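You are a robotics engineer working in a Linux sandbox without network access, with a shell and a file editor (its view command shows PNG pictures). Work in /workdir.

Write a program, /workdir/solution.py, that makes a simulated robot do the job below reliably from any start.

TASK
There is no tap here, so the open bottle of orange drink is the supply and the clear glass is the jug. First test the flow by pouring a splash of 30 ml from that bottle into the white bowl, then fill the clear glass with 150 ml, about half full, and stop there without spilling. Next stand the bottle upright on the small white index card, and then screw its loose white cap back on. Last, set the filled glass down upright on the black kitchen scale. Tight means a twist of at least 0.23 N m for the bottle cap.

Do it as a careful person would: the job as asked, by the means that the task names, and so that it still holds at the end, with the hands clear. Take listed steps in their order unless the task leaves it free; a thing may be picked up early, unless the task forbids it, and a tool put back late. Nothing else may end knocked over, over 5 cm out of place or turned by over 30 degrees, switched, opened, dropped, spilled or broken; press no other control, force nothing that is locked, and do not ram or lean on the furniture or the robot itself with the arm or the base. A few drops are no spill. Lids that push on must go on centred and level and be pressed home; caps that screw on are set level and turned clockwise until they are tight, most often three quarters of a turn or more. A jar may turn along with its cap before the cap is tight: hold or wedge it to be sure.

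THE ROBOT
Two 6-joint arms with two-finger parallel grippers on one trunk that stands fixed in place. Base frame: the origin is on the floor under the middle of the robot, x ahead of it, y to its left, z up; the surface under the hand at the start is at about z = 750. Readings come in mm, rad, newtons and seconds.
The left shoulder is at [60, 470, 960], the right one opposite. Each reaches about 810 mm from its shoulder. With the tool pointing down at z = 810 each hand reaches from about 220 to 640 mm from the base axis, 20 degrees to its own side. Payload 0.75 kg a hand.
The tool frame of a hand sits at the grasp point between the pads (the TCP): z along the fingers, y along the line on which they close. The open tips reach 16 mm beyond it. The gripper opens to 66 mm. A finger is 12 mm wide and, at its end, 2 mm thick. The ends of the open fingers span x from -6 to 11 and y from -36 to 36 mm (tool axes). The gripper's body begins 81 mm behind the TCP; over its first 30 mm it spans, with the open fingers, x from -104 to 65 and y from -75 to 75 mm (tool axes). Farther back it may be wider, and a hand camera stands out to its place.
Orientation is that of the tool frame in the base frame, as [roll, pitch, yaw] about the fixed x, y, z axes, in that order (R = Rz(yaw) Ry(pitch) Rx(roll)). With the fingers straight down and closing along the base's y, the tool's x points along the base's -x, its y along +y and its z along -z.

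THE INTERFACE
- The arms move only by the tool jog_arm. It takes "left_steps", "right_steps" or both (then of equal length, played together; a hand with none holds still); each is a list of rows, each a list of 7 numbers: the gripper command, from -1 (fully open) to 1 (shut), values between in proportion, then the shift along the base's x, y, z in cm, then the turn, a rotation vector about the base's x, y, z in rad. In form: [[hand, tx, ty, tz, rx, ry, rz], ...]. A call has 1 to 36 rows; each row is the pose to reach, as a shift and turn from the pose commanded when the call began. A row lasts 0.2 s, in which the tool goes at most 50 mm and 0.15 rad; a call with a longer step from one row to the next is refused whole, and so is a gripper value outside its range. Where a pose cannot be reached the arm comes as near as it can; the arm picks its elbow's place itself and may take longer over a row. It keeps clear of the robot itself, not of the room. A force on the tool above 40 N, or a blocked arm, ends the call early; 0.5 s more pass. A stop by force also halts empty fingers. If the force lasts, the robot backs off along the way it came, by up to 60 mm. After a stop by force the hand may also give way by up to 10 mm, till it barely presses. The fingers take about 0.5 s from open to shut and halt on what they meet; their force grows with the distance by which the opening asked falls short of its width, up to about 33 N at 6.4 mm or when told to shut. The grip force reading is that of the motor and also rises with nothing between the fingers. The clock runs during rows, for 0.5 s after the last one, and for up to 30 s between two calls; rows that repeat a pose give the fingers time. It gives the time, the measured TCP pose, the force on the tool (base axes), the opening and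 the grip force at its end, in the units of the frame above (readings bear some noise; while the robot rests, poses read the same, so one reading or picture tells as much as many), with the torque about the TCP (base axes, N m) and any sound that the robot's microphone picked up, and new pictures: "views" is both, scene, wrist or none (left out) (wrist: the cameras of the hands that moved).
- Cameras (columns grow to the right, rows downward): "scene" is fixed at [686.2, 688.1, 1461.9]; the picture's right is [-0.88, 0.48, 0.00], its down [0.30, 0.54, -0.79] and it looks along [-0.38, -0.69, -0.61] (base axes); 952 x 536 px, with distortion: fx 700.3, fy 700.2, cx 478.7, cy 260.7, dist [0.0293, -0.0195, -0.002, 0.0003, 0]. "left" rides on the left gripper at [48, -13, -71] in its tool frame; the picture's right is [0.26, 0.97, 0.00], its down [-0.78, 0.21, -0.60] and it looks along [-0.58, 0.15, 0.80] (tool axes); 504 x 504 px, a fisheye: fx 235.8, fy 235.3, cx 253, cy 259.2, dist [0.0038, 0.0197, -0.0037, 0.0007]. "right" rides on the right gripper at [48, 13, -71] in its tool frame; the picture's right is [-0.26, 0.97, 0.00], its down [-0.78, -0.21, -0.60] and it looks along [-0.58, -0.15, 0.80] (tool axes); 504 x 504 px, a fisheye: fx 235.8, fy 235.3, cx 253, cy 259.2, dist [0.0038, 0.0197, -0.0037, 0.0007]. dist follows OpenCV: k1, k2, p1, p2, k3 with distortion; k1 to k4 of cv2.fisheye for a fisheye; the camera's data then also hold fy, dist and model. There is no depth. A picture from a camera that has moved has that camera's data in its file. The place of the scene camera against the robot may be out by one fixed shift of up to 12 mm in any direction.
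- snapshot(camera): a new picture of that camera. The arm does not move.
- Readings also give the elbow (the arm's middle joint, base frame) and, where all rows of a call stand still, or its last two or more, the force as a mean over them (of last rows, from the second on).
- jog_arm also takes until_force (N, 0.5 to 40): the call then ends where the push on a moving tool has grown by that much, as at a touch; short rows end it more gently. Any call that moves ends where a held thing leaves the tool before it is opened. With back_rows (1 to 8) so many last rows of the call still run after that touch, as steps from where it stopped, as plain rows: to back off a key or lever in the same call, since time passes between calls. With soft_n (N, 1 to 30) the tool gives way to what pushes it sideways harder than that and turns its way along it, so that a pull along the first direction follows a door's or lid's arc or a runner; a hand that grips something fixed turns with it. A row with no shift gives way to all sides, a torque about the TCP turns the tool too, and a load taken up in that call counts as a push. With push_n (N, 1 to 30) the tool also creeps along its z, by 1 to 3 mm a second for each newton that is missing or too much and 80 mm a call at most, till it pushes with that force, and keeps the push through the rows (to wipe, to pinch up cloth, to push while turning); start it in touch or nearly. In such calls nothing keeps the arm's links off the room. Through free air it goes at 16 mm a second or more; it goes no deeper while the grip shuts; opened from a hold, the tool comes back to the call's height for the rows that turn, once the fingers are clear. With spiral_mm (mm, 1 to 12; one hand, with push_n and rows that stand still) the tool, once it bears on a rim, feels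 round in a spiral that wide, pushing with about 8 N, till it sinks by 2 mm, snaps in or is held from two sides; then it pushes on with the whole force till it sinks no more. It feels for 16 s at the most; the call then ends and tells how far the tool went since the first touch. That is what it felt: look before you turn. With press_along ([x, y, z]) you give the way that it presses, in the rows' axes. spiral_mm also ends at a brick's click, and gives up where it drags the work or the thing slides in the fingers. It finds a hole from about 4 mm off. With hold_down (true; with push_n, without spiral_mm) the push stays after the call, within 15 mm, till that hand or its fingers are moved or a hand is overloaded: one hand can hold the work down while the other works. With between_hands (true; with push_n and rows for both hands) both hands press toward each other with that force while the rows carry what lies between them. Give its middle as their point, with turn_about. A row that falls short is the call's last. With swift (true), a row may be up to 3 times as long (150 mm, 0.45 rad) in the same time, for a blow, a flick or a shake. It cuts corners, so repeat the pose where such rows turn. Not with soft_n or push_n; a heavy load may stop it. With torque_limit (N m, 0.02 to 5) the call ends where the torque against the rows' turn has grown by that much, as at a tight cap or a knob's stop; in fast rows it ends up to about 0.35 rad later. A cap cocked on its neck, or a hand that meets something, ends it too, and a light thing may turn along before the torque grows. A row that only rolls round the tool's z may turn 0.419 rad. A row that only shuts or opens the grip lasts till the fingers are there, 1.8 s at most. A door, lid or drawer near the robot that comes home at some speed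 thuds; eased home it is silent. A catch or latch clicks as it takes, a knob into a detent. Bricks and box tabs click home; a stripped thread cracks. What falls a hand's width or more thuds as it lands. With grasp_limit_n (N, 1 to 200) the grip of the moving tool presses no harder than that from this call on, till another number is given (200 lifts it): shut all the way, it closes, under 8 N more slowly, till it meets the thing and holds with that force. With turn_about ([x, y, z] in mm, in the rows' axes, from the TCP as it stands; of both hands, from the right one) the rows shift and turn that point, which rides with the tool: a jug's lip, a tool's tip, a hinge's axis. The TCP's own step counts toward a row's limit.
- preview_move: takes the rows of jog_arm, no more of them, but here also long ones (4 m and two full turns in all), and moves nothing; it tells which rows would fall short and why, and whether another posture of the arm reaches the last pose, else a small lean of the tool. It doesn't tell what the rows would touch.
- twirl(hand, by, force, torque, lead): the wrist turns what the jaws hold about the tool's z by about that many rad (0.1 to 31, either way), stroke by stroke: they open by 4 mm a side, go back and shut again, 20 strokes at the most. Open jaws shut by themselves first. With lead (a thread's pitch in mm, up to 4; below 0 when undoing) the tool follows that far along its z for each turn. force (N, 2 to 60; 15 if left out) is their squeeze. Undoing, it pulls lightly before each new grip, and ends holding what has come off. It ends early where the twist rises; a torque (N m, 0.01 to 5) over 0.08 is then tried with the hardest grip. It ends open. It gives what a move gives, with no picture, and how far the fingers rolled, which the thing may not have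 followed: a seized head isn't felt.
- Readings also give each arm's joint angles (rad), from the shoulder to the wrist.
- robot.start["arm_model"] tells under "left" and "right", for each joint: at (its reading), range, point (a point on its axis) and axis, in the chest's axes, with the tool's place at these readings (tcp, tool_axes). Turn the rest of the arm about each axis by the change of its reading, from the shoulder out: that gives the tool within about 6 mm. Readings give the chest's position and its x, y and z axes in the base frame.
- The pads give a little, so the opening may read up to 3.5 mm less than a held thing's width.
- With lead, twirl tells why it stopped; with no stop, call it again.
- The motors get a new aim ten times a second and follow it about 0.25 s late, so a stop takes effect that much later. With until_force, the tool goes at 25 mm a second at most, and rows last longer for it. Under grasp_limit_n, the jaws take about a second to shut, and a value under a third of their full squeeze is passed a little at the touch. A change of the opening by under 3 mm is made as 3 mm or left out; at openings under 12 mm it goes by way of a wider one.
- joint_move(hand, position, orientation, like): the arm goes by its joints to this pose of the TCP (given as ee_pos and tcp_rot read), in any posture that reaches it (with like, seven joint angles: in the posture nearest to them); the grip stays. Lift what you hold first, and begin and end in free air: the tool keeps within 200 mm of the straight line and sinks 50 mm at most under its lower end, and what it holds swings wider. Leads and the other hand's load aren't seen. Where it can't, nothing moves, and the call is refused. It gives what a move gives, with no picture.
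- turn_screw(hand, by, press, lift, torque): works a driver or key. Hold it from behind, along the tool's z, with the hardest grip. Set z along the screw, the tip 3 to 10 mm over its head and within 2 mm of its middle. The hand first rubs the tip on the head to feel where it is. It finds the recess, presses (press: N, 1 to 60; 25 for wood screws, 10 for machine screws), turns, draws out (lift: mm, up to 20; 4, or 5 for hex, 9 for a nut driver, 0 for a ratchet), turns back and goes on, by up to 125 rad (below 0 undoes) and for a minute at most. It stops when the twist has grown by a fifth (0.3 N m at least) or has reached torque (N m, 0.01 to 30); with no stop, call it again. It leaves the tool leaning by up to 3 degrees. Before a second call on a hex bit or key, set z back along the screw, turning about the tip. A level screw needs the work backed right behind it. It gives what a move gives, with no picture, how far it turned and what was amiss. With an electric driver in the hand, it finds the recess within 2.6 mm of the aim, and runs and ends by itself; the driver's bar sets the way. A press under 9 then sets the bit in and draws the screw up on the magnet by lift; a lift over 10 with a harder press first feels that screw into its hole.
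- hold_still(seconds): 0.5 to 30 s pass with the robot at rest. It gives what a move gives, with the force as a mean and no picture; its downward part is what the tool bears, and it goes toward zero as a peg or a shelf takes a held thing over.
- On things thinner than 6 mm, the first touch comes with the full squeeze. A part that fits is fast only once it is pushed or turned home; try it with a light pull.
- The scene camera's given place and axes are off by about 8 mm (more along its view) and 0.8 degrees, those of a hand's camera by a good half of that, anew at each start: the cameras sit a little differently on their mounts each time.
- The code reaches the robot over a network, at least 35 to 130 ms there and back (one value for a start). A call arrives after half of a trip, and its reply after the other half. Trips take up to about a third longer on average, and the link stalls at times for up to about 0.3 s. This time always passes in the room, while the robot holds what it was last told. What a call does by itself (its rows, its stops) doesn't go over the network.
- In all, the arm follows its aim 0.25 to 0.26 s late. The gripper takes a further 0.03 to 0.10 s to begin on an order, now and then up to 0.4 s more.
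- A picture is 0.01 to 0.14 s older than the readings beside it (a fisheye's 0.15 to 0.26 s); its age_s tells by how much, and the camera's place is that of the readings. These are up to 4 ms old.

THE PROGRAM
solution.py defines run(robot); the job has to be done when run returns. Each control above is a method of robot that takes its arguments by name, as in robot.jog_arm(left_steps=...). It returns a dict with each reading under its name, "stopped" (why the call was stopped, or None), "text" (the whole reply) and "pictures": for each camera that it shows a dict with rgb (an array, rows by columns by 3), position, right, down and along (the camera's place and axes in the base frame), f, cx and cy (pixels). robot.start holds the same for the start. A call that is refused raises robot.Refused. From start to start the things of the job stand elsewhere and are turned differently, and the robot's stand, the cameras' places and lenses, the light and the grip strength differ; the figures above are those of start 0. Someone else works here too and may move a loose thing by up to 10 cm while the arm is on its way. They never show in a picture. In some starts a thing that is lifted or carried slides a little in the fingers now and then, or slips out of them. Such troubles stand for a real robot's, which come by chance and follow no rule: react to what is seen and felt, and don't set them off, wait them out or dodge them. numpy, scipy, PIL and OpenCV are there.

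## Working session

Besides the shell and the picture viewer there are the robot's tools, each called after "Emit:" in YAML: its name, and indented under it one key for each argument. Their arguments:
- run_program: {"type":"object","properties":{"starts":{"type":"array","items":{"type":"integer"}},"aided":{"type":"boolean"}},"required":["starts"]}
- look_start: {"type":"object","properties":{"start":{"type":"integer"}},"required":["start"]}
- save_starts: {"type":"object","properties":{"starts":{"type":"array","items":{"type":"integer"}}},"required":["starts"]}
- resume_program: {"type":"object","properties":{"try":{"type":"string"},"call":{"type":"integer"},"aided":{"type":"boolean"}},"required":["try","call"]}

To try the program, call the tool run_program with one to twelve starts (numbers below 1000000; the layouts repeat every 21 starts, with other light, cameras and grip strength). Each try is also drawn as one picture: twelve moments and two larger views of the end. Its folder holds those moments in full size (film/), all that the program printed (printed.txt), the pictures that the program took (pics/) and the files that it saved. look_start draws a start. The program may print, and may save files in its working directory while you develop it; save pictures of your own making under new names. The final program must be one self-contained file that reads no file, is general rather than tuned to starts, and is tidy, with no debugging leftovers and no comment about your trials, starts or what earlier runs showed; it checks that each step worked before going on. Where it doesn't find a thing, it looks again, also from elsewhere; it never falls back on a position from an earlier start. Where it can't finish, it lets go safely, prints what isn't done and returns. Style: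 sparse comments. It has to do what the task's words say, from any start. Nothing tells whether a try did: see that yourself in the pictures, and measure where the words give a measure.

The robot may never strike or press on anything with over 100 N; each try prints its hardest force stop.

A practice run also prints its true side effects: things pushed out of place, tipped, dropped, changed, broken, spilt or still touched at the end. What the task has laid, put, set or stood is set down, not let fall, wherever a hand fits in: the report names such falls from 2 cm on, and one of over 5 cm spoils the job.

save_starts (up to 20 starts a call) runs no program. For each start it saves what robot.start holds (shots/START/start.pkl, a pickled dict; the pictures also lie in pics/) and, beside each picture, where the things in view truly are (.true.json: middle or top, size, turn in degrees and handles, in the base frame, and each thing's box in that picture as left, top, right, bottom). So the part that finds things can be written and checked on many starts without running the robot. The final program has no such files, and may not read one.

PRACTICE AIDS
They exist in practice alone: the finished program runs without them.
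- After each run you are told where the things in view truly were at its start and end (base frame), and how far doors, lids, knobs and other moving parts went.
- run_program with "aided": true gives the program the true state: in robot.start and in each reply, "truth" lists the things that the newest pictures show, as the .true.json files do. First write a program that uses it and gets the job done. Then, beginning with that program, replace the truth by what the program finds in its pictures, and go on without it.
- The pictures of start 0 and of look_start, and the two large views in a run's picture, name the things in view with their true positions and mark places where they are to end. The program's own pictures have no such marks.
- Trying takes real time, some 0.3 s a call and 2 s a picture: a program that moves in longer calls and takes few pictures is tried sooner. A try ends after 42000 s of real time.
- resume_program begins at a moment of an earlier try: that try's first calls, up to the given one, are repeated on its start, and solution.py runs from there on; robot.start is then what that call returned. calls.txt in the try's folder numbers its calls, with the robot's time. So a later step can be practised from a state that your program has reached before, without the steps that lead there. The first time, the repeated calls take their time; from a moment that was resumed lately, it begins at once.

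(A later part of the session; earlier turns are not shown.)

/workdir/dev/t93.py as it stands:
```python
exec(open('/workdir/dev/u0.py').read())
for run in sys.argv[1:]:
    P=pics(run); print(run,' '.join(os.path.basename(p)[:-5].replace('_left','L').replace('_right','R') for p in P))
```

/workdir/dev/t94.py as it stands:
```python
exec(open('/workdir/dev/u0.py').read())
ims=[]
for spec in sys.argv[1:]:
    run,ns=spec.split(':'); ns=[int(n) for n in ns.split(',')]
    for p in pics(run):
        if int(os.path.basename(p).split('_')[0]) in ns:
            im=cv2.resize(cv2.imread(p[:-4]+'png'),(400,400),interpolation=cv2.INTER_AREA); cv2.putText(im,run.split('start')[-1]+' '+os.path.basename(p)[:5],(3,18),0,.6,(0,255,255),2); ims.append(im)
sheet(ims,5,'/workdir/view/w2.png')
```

View /workdir/runs/047_start139/film.png

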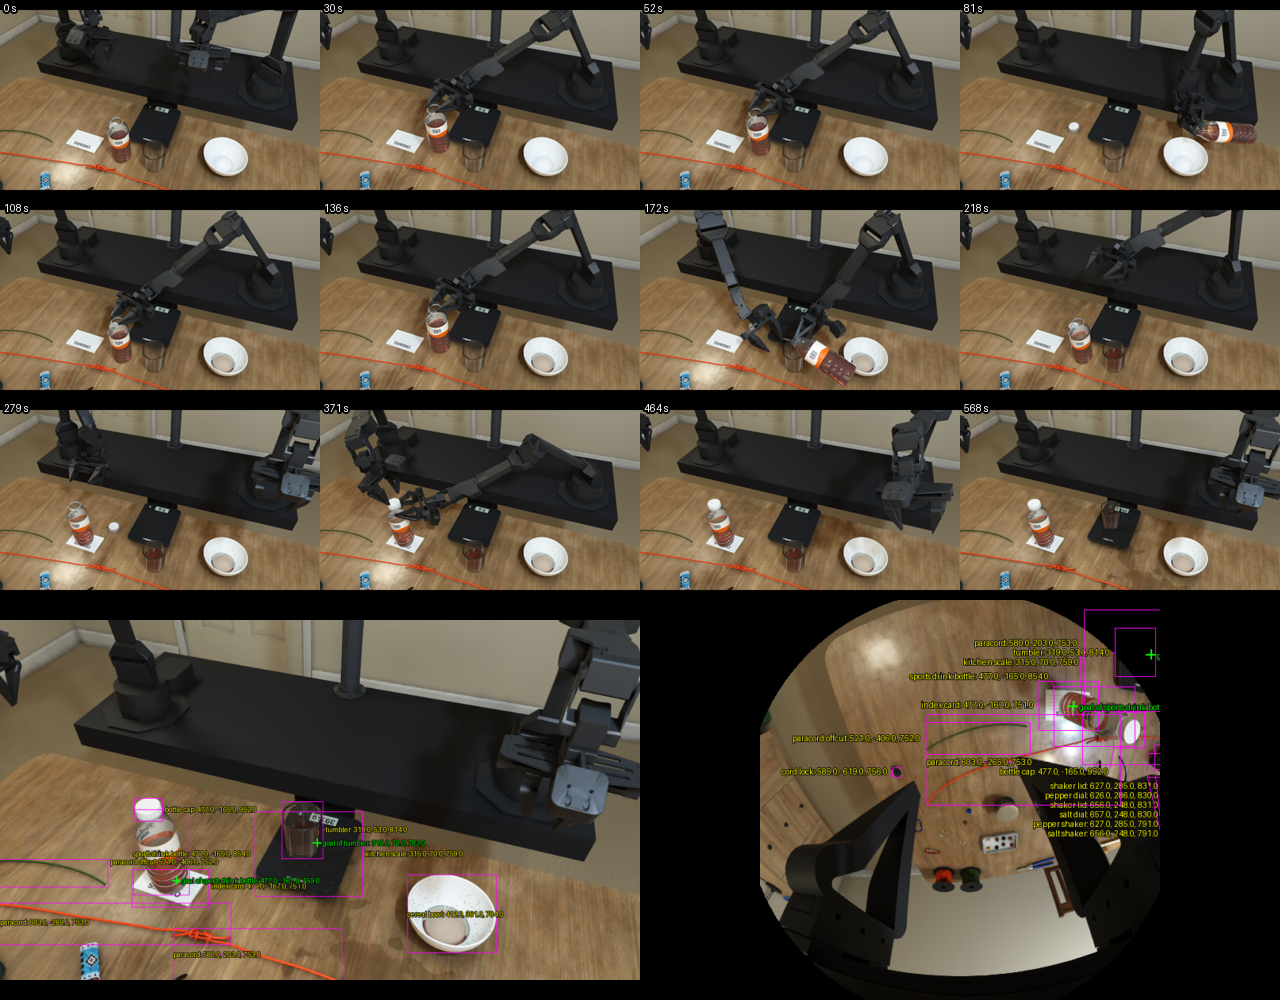

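View /workdir/runs/047_start140/film.png

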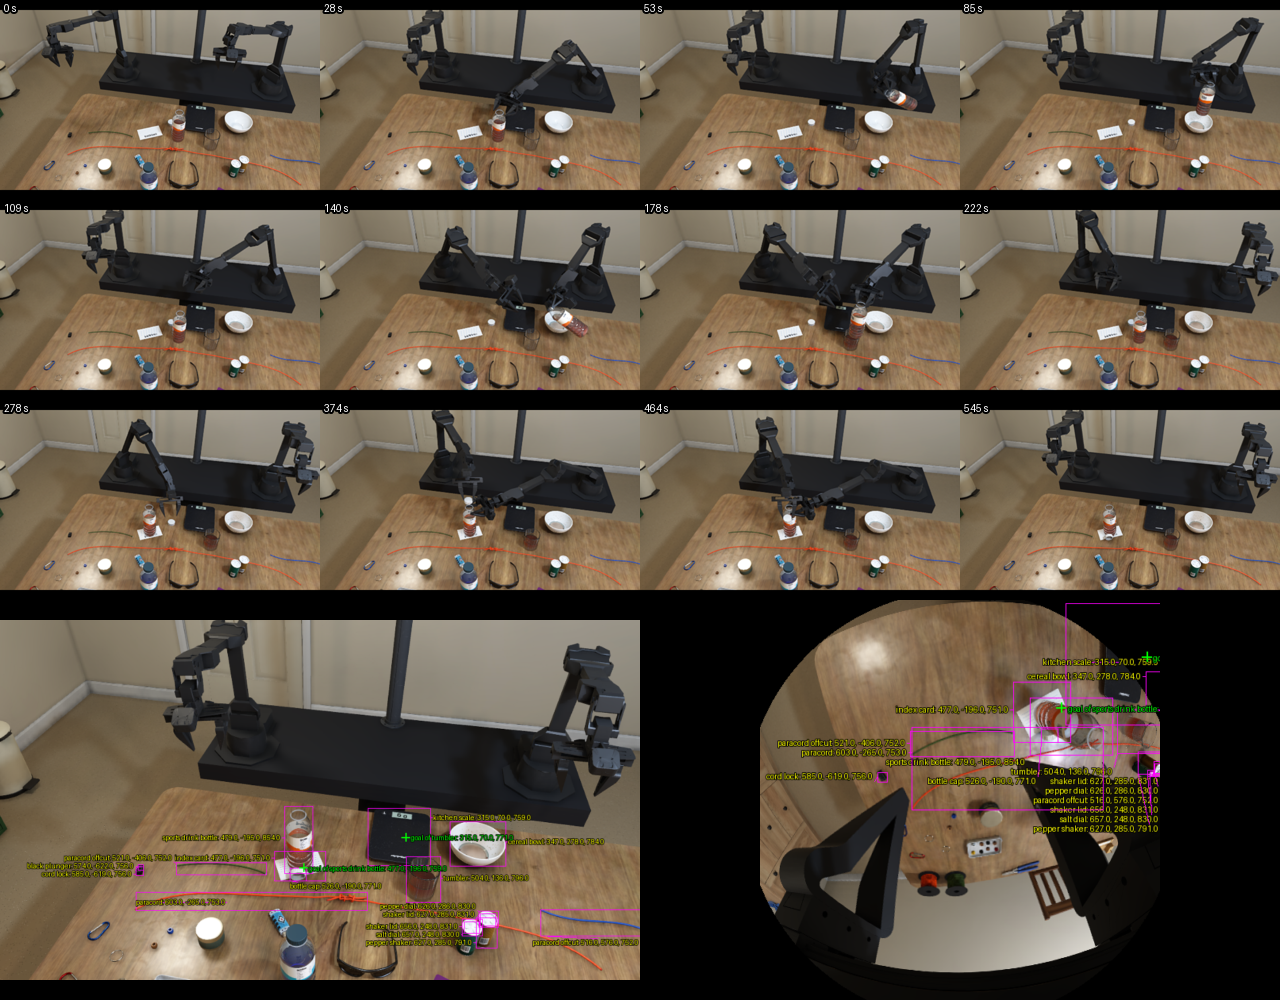

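```bash
cd /workdir; python3 dev/t93.py 047_start139 047_start140; echo; tail -n 75 runs/047_start139/calls.txt | cut -c1-200
```

```text
047_start139 000L 000_scene 000R 006L 010L 012L 015L 017L 019L 029L 032L 034L 041L 044L 047L 048L 052L 056L 058L 060L 063L 065L 066L 067L 069L 071L 073L 074L 076L 077L 079L 080L 082L 083L 085L 087L 089L 090L 092L 093L 095L 096L 098L 099L 100L 103L 104L 105L 106L 107L 108L 109L 110L 111L 112L 113L 114L 116L 117L 122L 123L 144L 146L 149L 154L 157L 161L 162L 168L 171L 175R 185R 187L 189R 192R 193R 194R 196R 197R 199R 200R 202R 203R 205R 206R 208R 209R 211R 212R 213R 214R 215R 216R 217R 218R 219R 220R 221R 222R 223R 224R 225R 226R 227R 228R 229R 230R 231R 232R 233R 234R 235R 237R 238R 239R 240R 241R 242R 243R 244R 245R 246R 247R 248R 249R 251R 252R 257L 272L 277R 281R 285R 289R 295R 300R 302R 307R 319R 323R 325R 330R 340L 345L 349L 352L 357R 360R 362R 377R 383R 386R 394R 404R 413R 427R 440R 441R 446L 448L 452L 457L 462L 464L 465L 473L 477L 479L 483L 485L 488L 502L
047_start140 000L 000_scene 000R 006L 010L 015L 017L 020L 023L 026L 033L 034L 037L 041L 044L 046L 049L 050L 051L 052L 054L 055L 057L 058L 060L 061L 063L 064L 067L 068L 070L 071L 073L 074L 076L 077L 079L 080L 083L 084L 086L 087L 089L 090L 092L 093L 095L 096L 097L 098L 099L 100L 101L 102L 103L 104L 106L 107L 108L 109L 110L 111L 112L 113L 114L 115L 117L 118L 119L 120L 121L 122L 124L 125L 129L 130L 150L 152L 154L 160L 162L 166L 167L 173L 177L 179R 189R 191L 193R 196R 197R 198R 200R 201R 203R 204R 206R 207R 209R 210R 212R 213R 215R 216R 218R 219R 220R 221R 222R 223R 224R 225R 226R 227R 228R 229R 231R 232R 234R 235R 240L 256L 261R 265R 269R 273R 276R 279R 285R 287R 291R 304R 308R 311R 315R 325L 328L 332L 337R 340R 342R 357R 360R 362R 378R 381R 383R 399R 402R 404R 423R 426R 429R 447R 451R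 454R 457R 479R 484R 486R 488R 491R 493R 509R 512R 514L 516L 518L 520L 522L

386 443.7 s snapshot
387 445.0 s jog_arm
388 447.6 s jog_arm
389 448.8 s jog_arm
390 450.2 s jog_arm
391 451.6 s jog_arm
392 454.0 s jog_arm
393 456.2 s jog_arm
394 464.1 s jog_arm
395 465.9 s jog_arm
396 473.0 s jog_arm
397 475.4 s jog_arm
398 475.5 s snapshot
399 476.2 s snapshot
400 478.5 s jog_arm
401 485.7 s jog_arm
402 488.9 s jog_arm
403 489.0 s snapshot
404 495.7 s jog_arm
405 495.8 s snapshot
406 497.6 s jog_arm
407 499.6 s jog_arm
408 500.6 s jog_arm
409 500.7 s snapshot
410 502.8 s jog_arm
411 503.7 s jog_arm
412 504.8 s jog_arm
413 505.8 s jog_arm
414 505.9 s snapshot
415 507.1 s jog_arm
416 508.1 s jog_arm
417 509.9 s jog_arm
418 511.5 s jog_arm
419 511.6 s snapshot
420 513.6 s jog_arm
421 513.7 s snapshot
422 513.9 s snapshot
423 515.6 s jog_arm
424 517.4 s jog_arm
425 518.2 s joint_move
426 519.6 s jog_arm
427 521.0 s jog_arm
428 523.0 s jog_arm
429 523.0 s snapshot
430 524.8 s jog_arm
431 526.8 s jog_arm
432 527.8 s jog_arm
433 527.9 s snapshot
434 529.9 s jog_arm
435 530.0 s snapshot
436 531.2 s jog_arm
437 533.0 s jog_arm
438 534.6 s jog_arm
439 534.7 s snapshot
440 536.8 s jog_arm
441 536.8 s snapshot
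442 537.9 s jog_arm
443 541.7 s jog_arm
444 541.8 s snapshot
445 543.1 s jog_arm
446 544.1 s jog_arm
447 545.0 s jog_arm
448 546.0 s jog_arm
449 547.0 s jog_arm
450 548.0 s jog_arm
451 549.0 s jog_arm
452 550.0 s jog_arm
453 551.0 s jog_arm
454 552.6 s jog_arm
455 554.2 s jog_arm
456 556.0 s jog_arm
457 556.0 s snapshot
458 558.0 s jog_arm
459 565.8 s jog_arm
460 567.9 s jog_arm
```

```bash
cd /workdir; awk '$1+0>=300' runs/047_start140/calls.txt | cut -c1-160 | head -200
```

```text
300 323.2 s jog_arm
301 325.8 s jog_arm
302 325.8 s snapshot
303 328.1 s jog_arm
304 329.1 s jog_arm
305 329.2 s snapshot
306 330.6 s jog_arm
307 330.6 s snapshot
308 332.0 s jog_arm
309 332.9 s jog_arm
310 333.9 s jog_arm
311 334.9 s jog_arm
312 335.9 s jog_arm
313 336.8 s jog_arm
314 337.8 s jog_arm
315 338.8 s jog_arm
316 339.8 s jog_arm
317 340.8 s jog_arm
318 343.4 s jog_arm
319 345.5 s jog_arm
320 346.5 s jog_arm
321 346.6 s snapshot
322 348.1 s jog_arm
323 349.5 s jog_arm
324 349.5 s snapshot
325 350.9 s jog_arm
326 350.9 s snapshot
327 352.2 s jog_arm
328 353.2 s jog_arm
329 354.2 s jog_arm
330 355.2 s jog_arm
331 356.2 s jog_arm
332 357.2 s jog_arm
333 358.1 s jog_arm
334 359.1 s jog_arm
335 360.1 s jog_arm
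336 361.1 s jog_arm
337 362.1 s jog_arm
338 364.0 s jog_arm
339 366.2 s jog_arm
340 367.2 s jog_arm
341 367.2 s snapshot
342 368.8 s jog_arm
343 370.1 s jog_arm
344 370.2 s snapshot
345 371.6 s jog_arm
346 371.6 s snapshot
347 373.0 s jog_arm
348 373.9 s jog_arm
349 374.9 s jog_arm
350 375.9 s jog_arm
351 376.9 s jog_arm
352 377.9 s jog_arm
353 378.8 s jog_arm
354 379.8 s jog_arm
355 380.8 s jog_arm
356 381.8 s jog_arm
357 382.8 s jog_arm
358 385.1 s jog_arm
359 387.3 s jog_arm
360 388.3 s jog_arm
361 388.4 s snapshot
362 389.9 s jog_arm
363 391.1 s jog_arm
364 391.1 s snapshot
365 392.5 s jog_arm
366 392.5 s snapshot
367 393.7 s jog_arm
368 394.6 s jog_arm
369 395.6 s jog_arm
370 396.6 s jog_arm
371 397.6 s jog_arm
372 398.6 s jog_arm
373 399.6 s jog_arm
374 400.5 s jog_arm
375 401.5 s jog_arm
376 402.5 s jog_arm
377 403.5 s jog_arm
378 404.4 s jog_arm
379 405.4 s jog_arm
380 406.4 s jog_arm
381 408.2 s jog_arm
382 410.4 s jog_arm
383 411.3 s jog_arm
384 411.4 s snapshot
385 412.9 s jog_arm
386 414.3 s jog_arm
387 414.4 s snapshot
388 415.7 s jog_arm
389 415.8 s snapshot
390 417.1 s jog_arm
391 418.1 s jog_arm
392 419.1 s jog_arm
393 420.0 s jog_arm
394 421.0 s jog_arm
395 422.0 s jog_arm
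396 423.0 s jog_arm
397 423.9 s jog_arm
398 424.9 s jog_arm
399 425.9 s jog_arm
400 426.9 s jog_arm
401 427.9 s jog_arm
402 428.9 s jog_arm
403 429.8 s jog_arm
404 432.0 s jog_arm
405 434.3 s jog_arm
406 435.3 s jog_arm
407 435.3 s snapshot
408 436.8 s jog_arm
409 438.2 s jog_arm
410 438.3 s snapshot
411 440.2 s jog_arm
412 441.2 s jog_arm
413 441.3 s snapshot
414 443.0 s jog_arm
415 444.0 s jog_arm
416 444.1 s snapshot
417 445.4 s jog_arm
418 446.4 s jog_arm
419 447.4 s jog_arm
420 448.4 s jog_arm
421 449.3 s jog_arm
422 450.3 s jog_arm
423 451.3 s jog_arm
424 452.3 s jog_arm
425 453.3 s jog_arm
426 454.2 s jog_arm
427 455.2 s jog_arm
428 456.3 s jog_arm
429 457.3 s jog_arm
430 458.3 s jog_arm
431 459.2 s jog_arm
432 460.2 s jog_arm
433 461.2 s jog_arm
434 464.0 s jog_arm
435 466.1 s jog_arm
436 467.1 s jog_arm
437 467.2 s snapshot
438 468.3 s jog_arm
439 469.9 s jog_arm
440 471.1 s jog_arm
441 472.0 s jog_arm
442 472.1 s snapshot
443 473.2 s jog_arm
444 473.3 s snapshot
445 474.6 s jog_arm
446 474.7 s snapshot
447 476.1 s jog_arm
448 477.1 s jog_arm
449 477.2 s snapshot
450 478.3 s jog_arm
451 478.4 s snapshot
452 479.7 s jog_arm
453 480.7 s jog_arm
454 483.3 s jog_arm
455 485.0 s jog_arm
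456 486.5 s jog_arm
457 490.1 s jog_arm
458 495.5 s jog_arm
459 496.5 s jog_arm
460 498.5 s jog_arm
461 506.2 s jog_arm
462 508.0 s jog_arm
463 509.4 s jog_arm
464 510.8 s jog_arm
465 514.2 s jog_arm
466 514.2 s snapshot
467 516.7 s jog_arm
468 516.8 s snapshot
469 520.2 s jog_arm
470 520.3 s snapshot
471 522.2 s jog_arm
472 522.2 s snapshot
473 524.1 s jog_arm
474 524.2 s snapshot
475 526.8 s jog_arm
476 527.0 s snapshot
477 533.1 s jog_arm
478 533.2 s snapshot
479 538.4 s jog_arm
480 539.8 s jog_arm
481 542.6 s jog_arm
482 544.0 s jog_arm
483 544.9 s jog_arm
```

```bash
cd /workdir; python3 dev/t94.py 047_start140:315,332,337,340,342,357,360,362,378,381,383,399,402,404,423,426,429,447,451,454,457,479,484,486,488; cp view/w2.png view/w3.png; python3 dev/t94.py 047_start139:452,457,462,464,465,473,477,479,483,485
```

```text
(no output)
```

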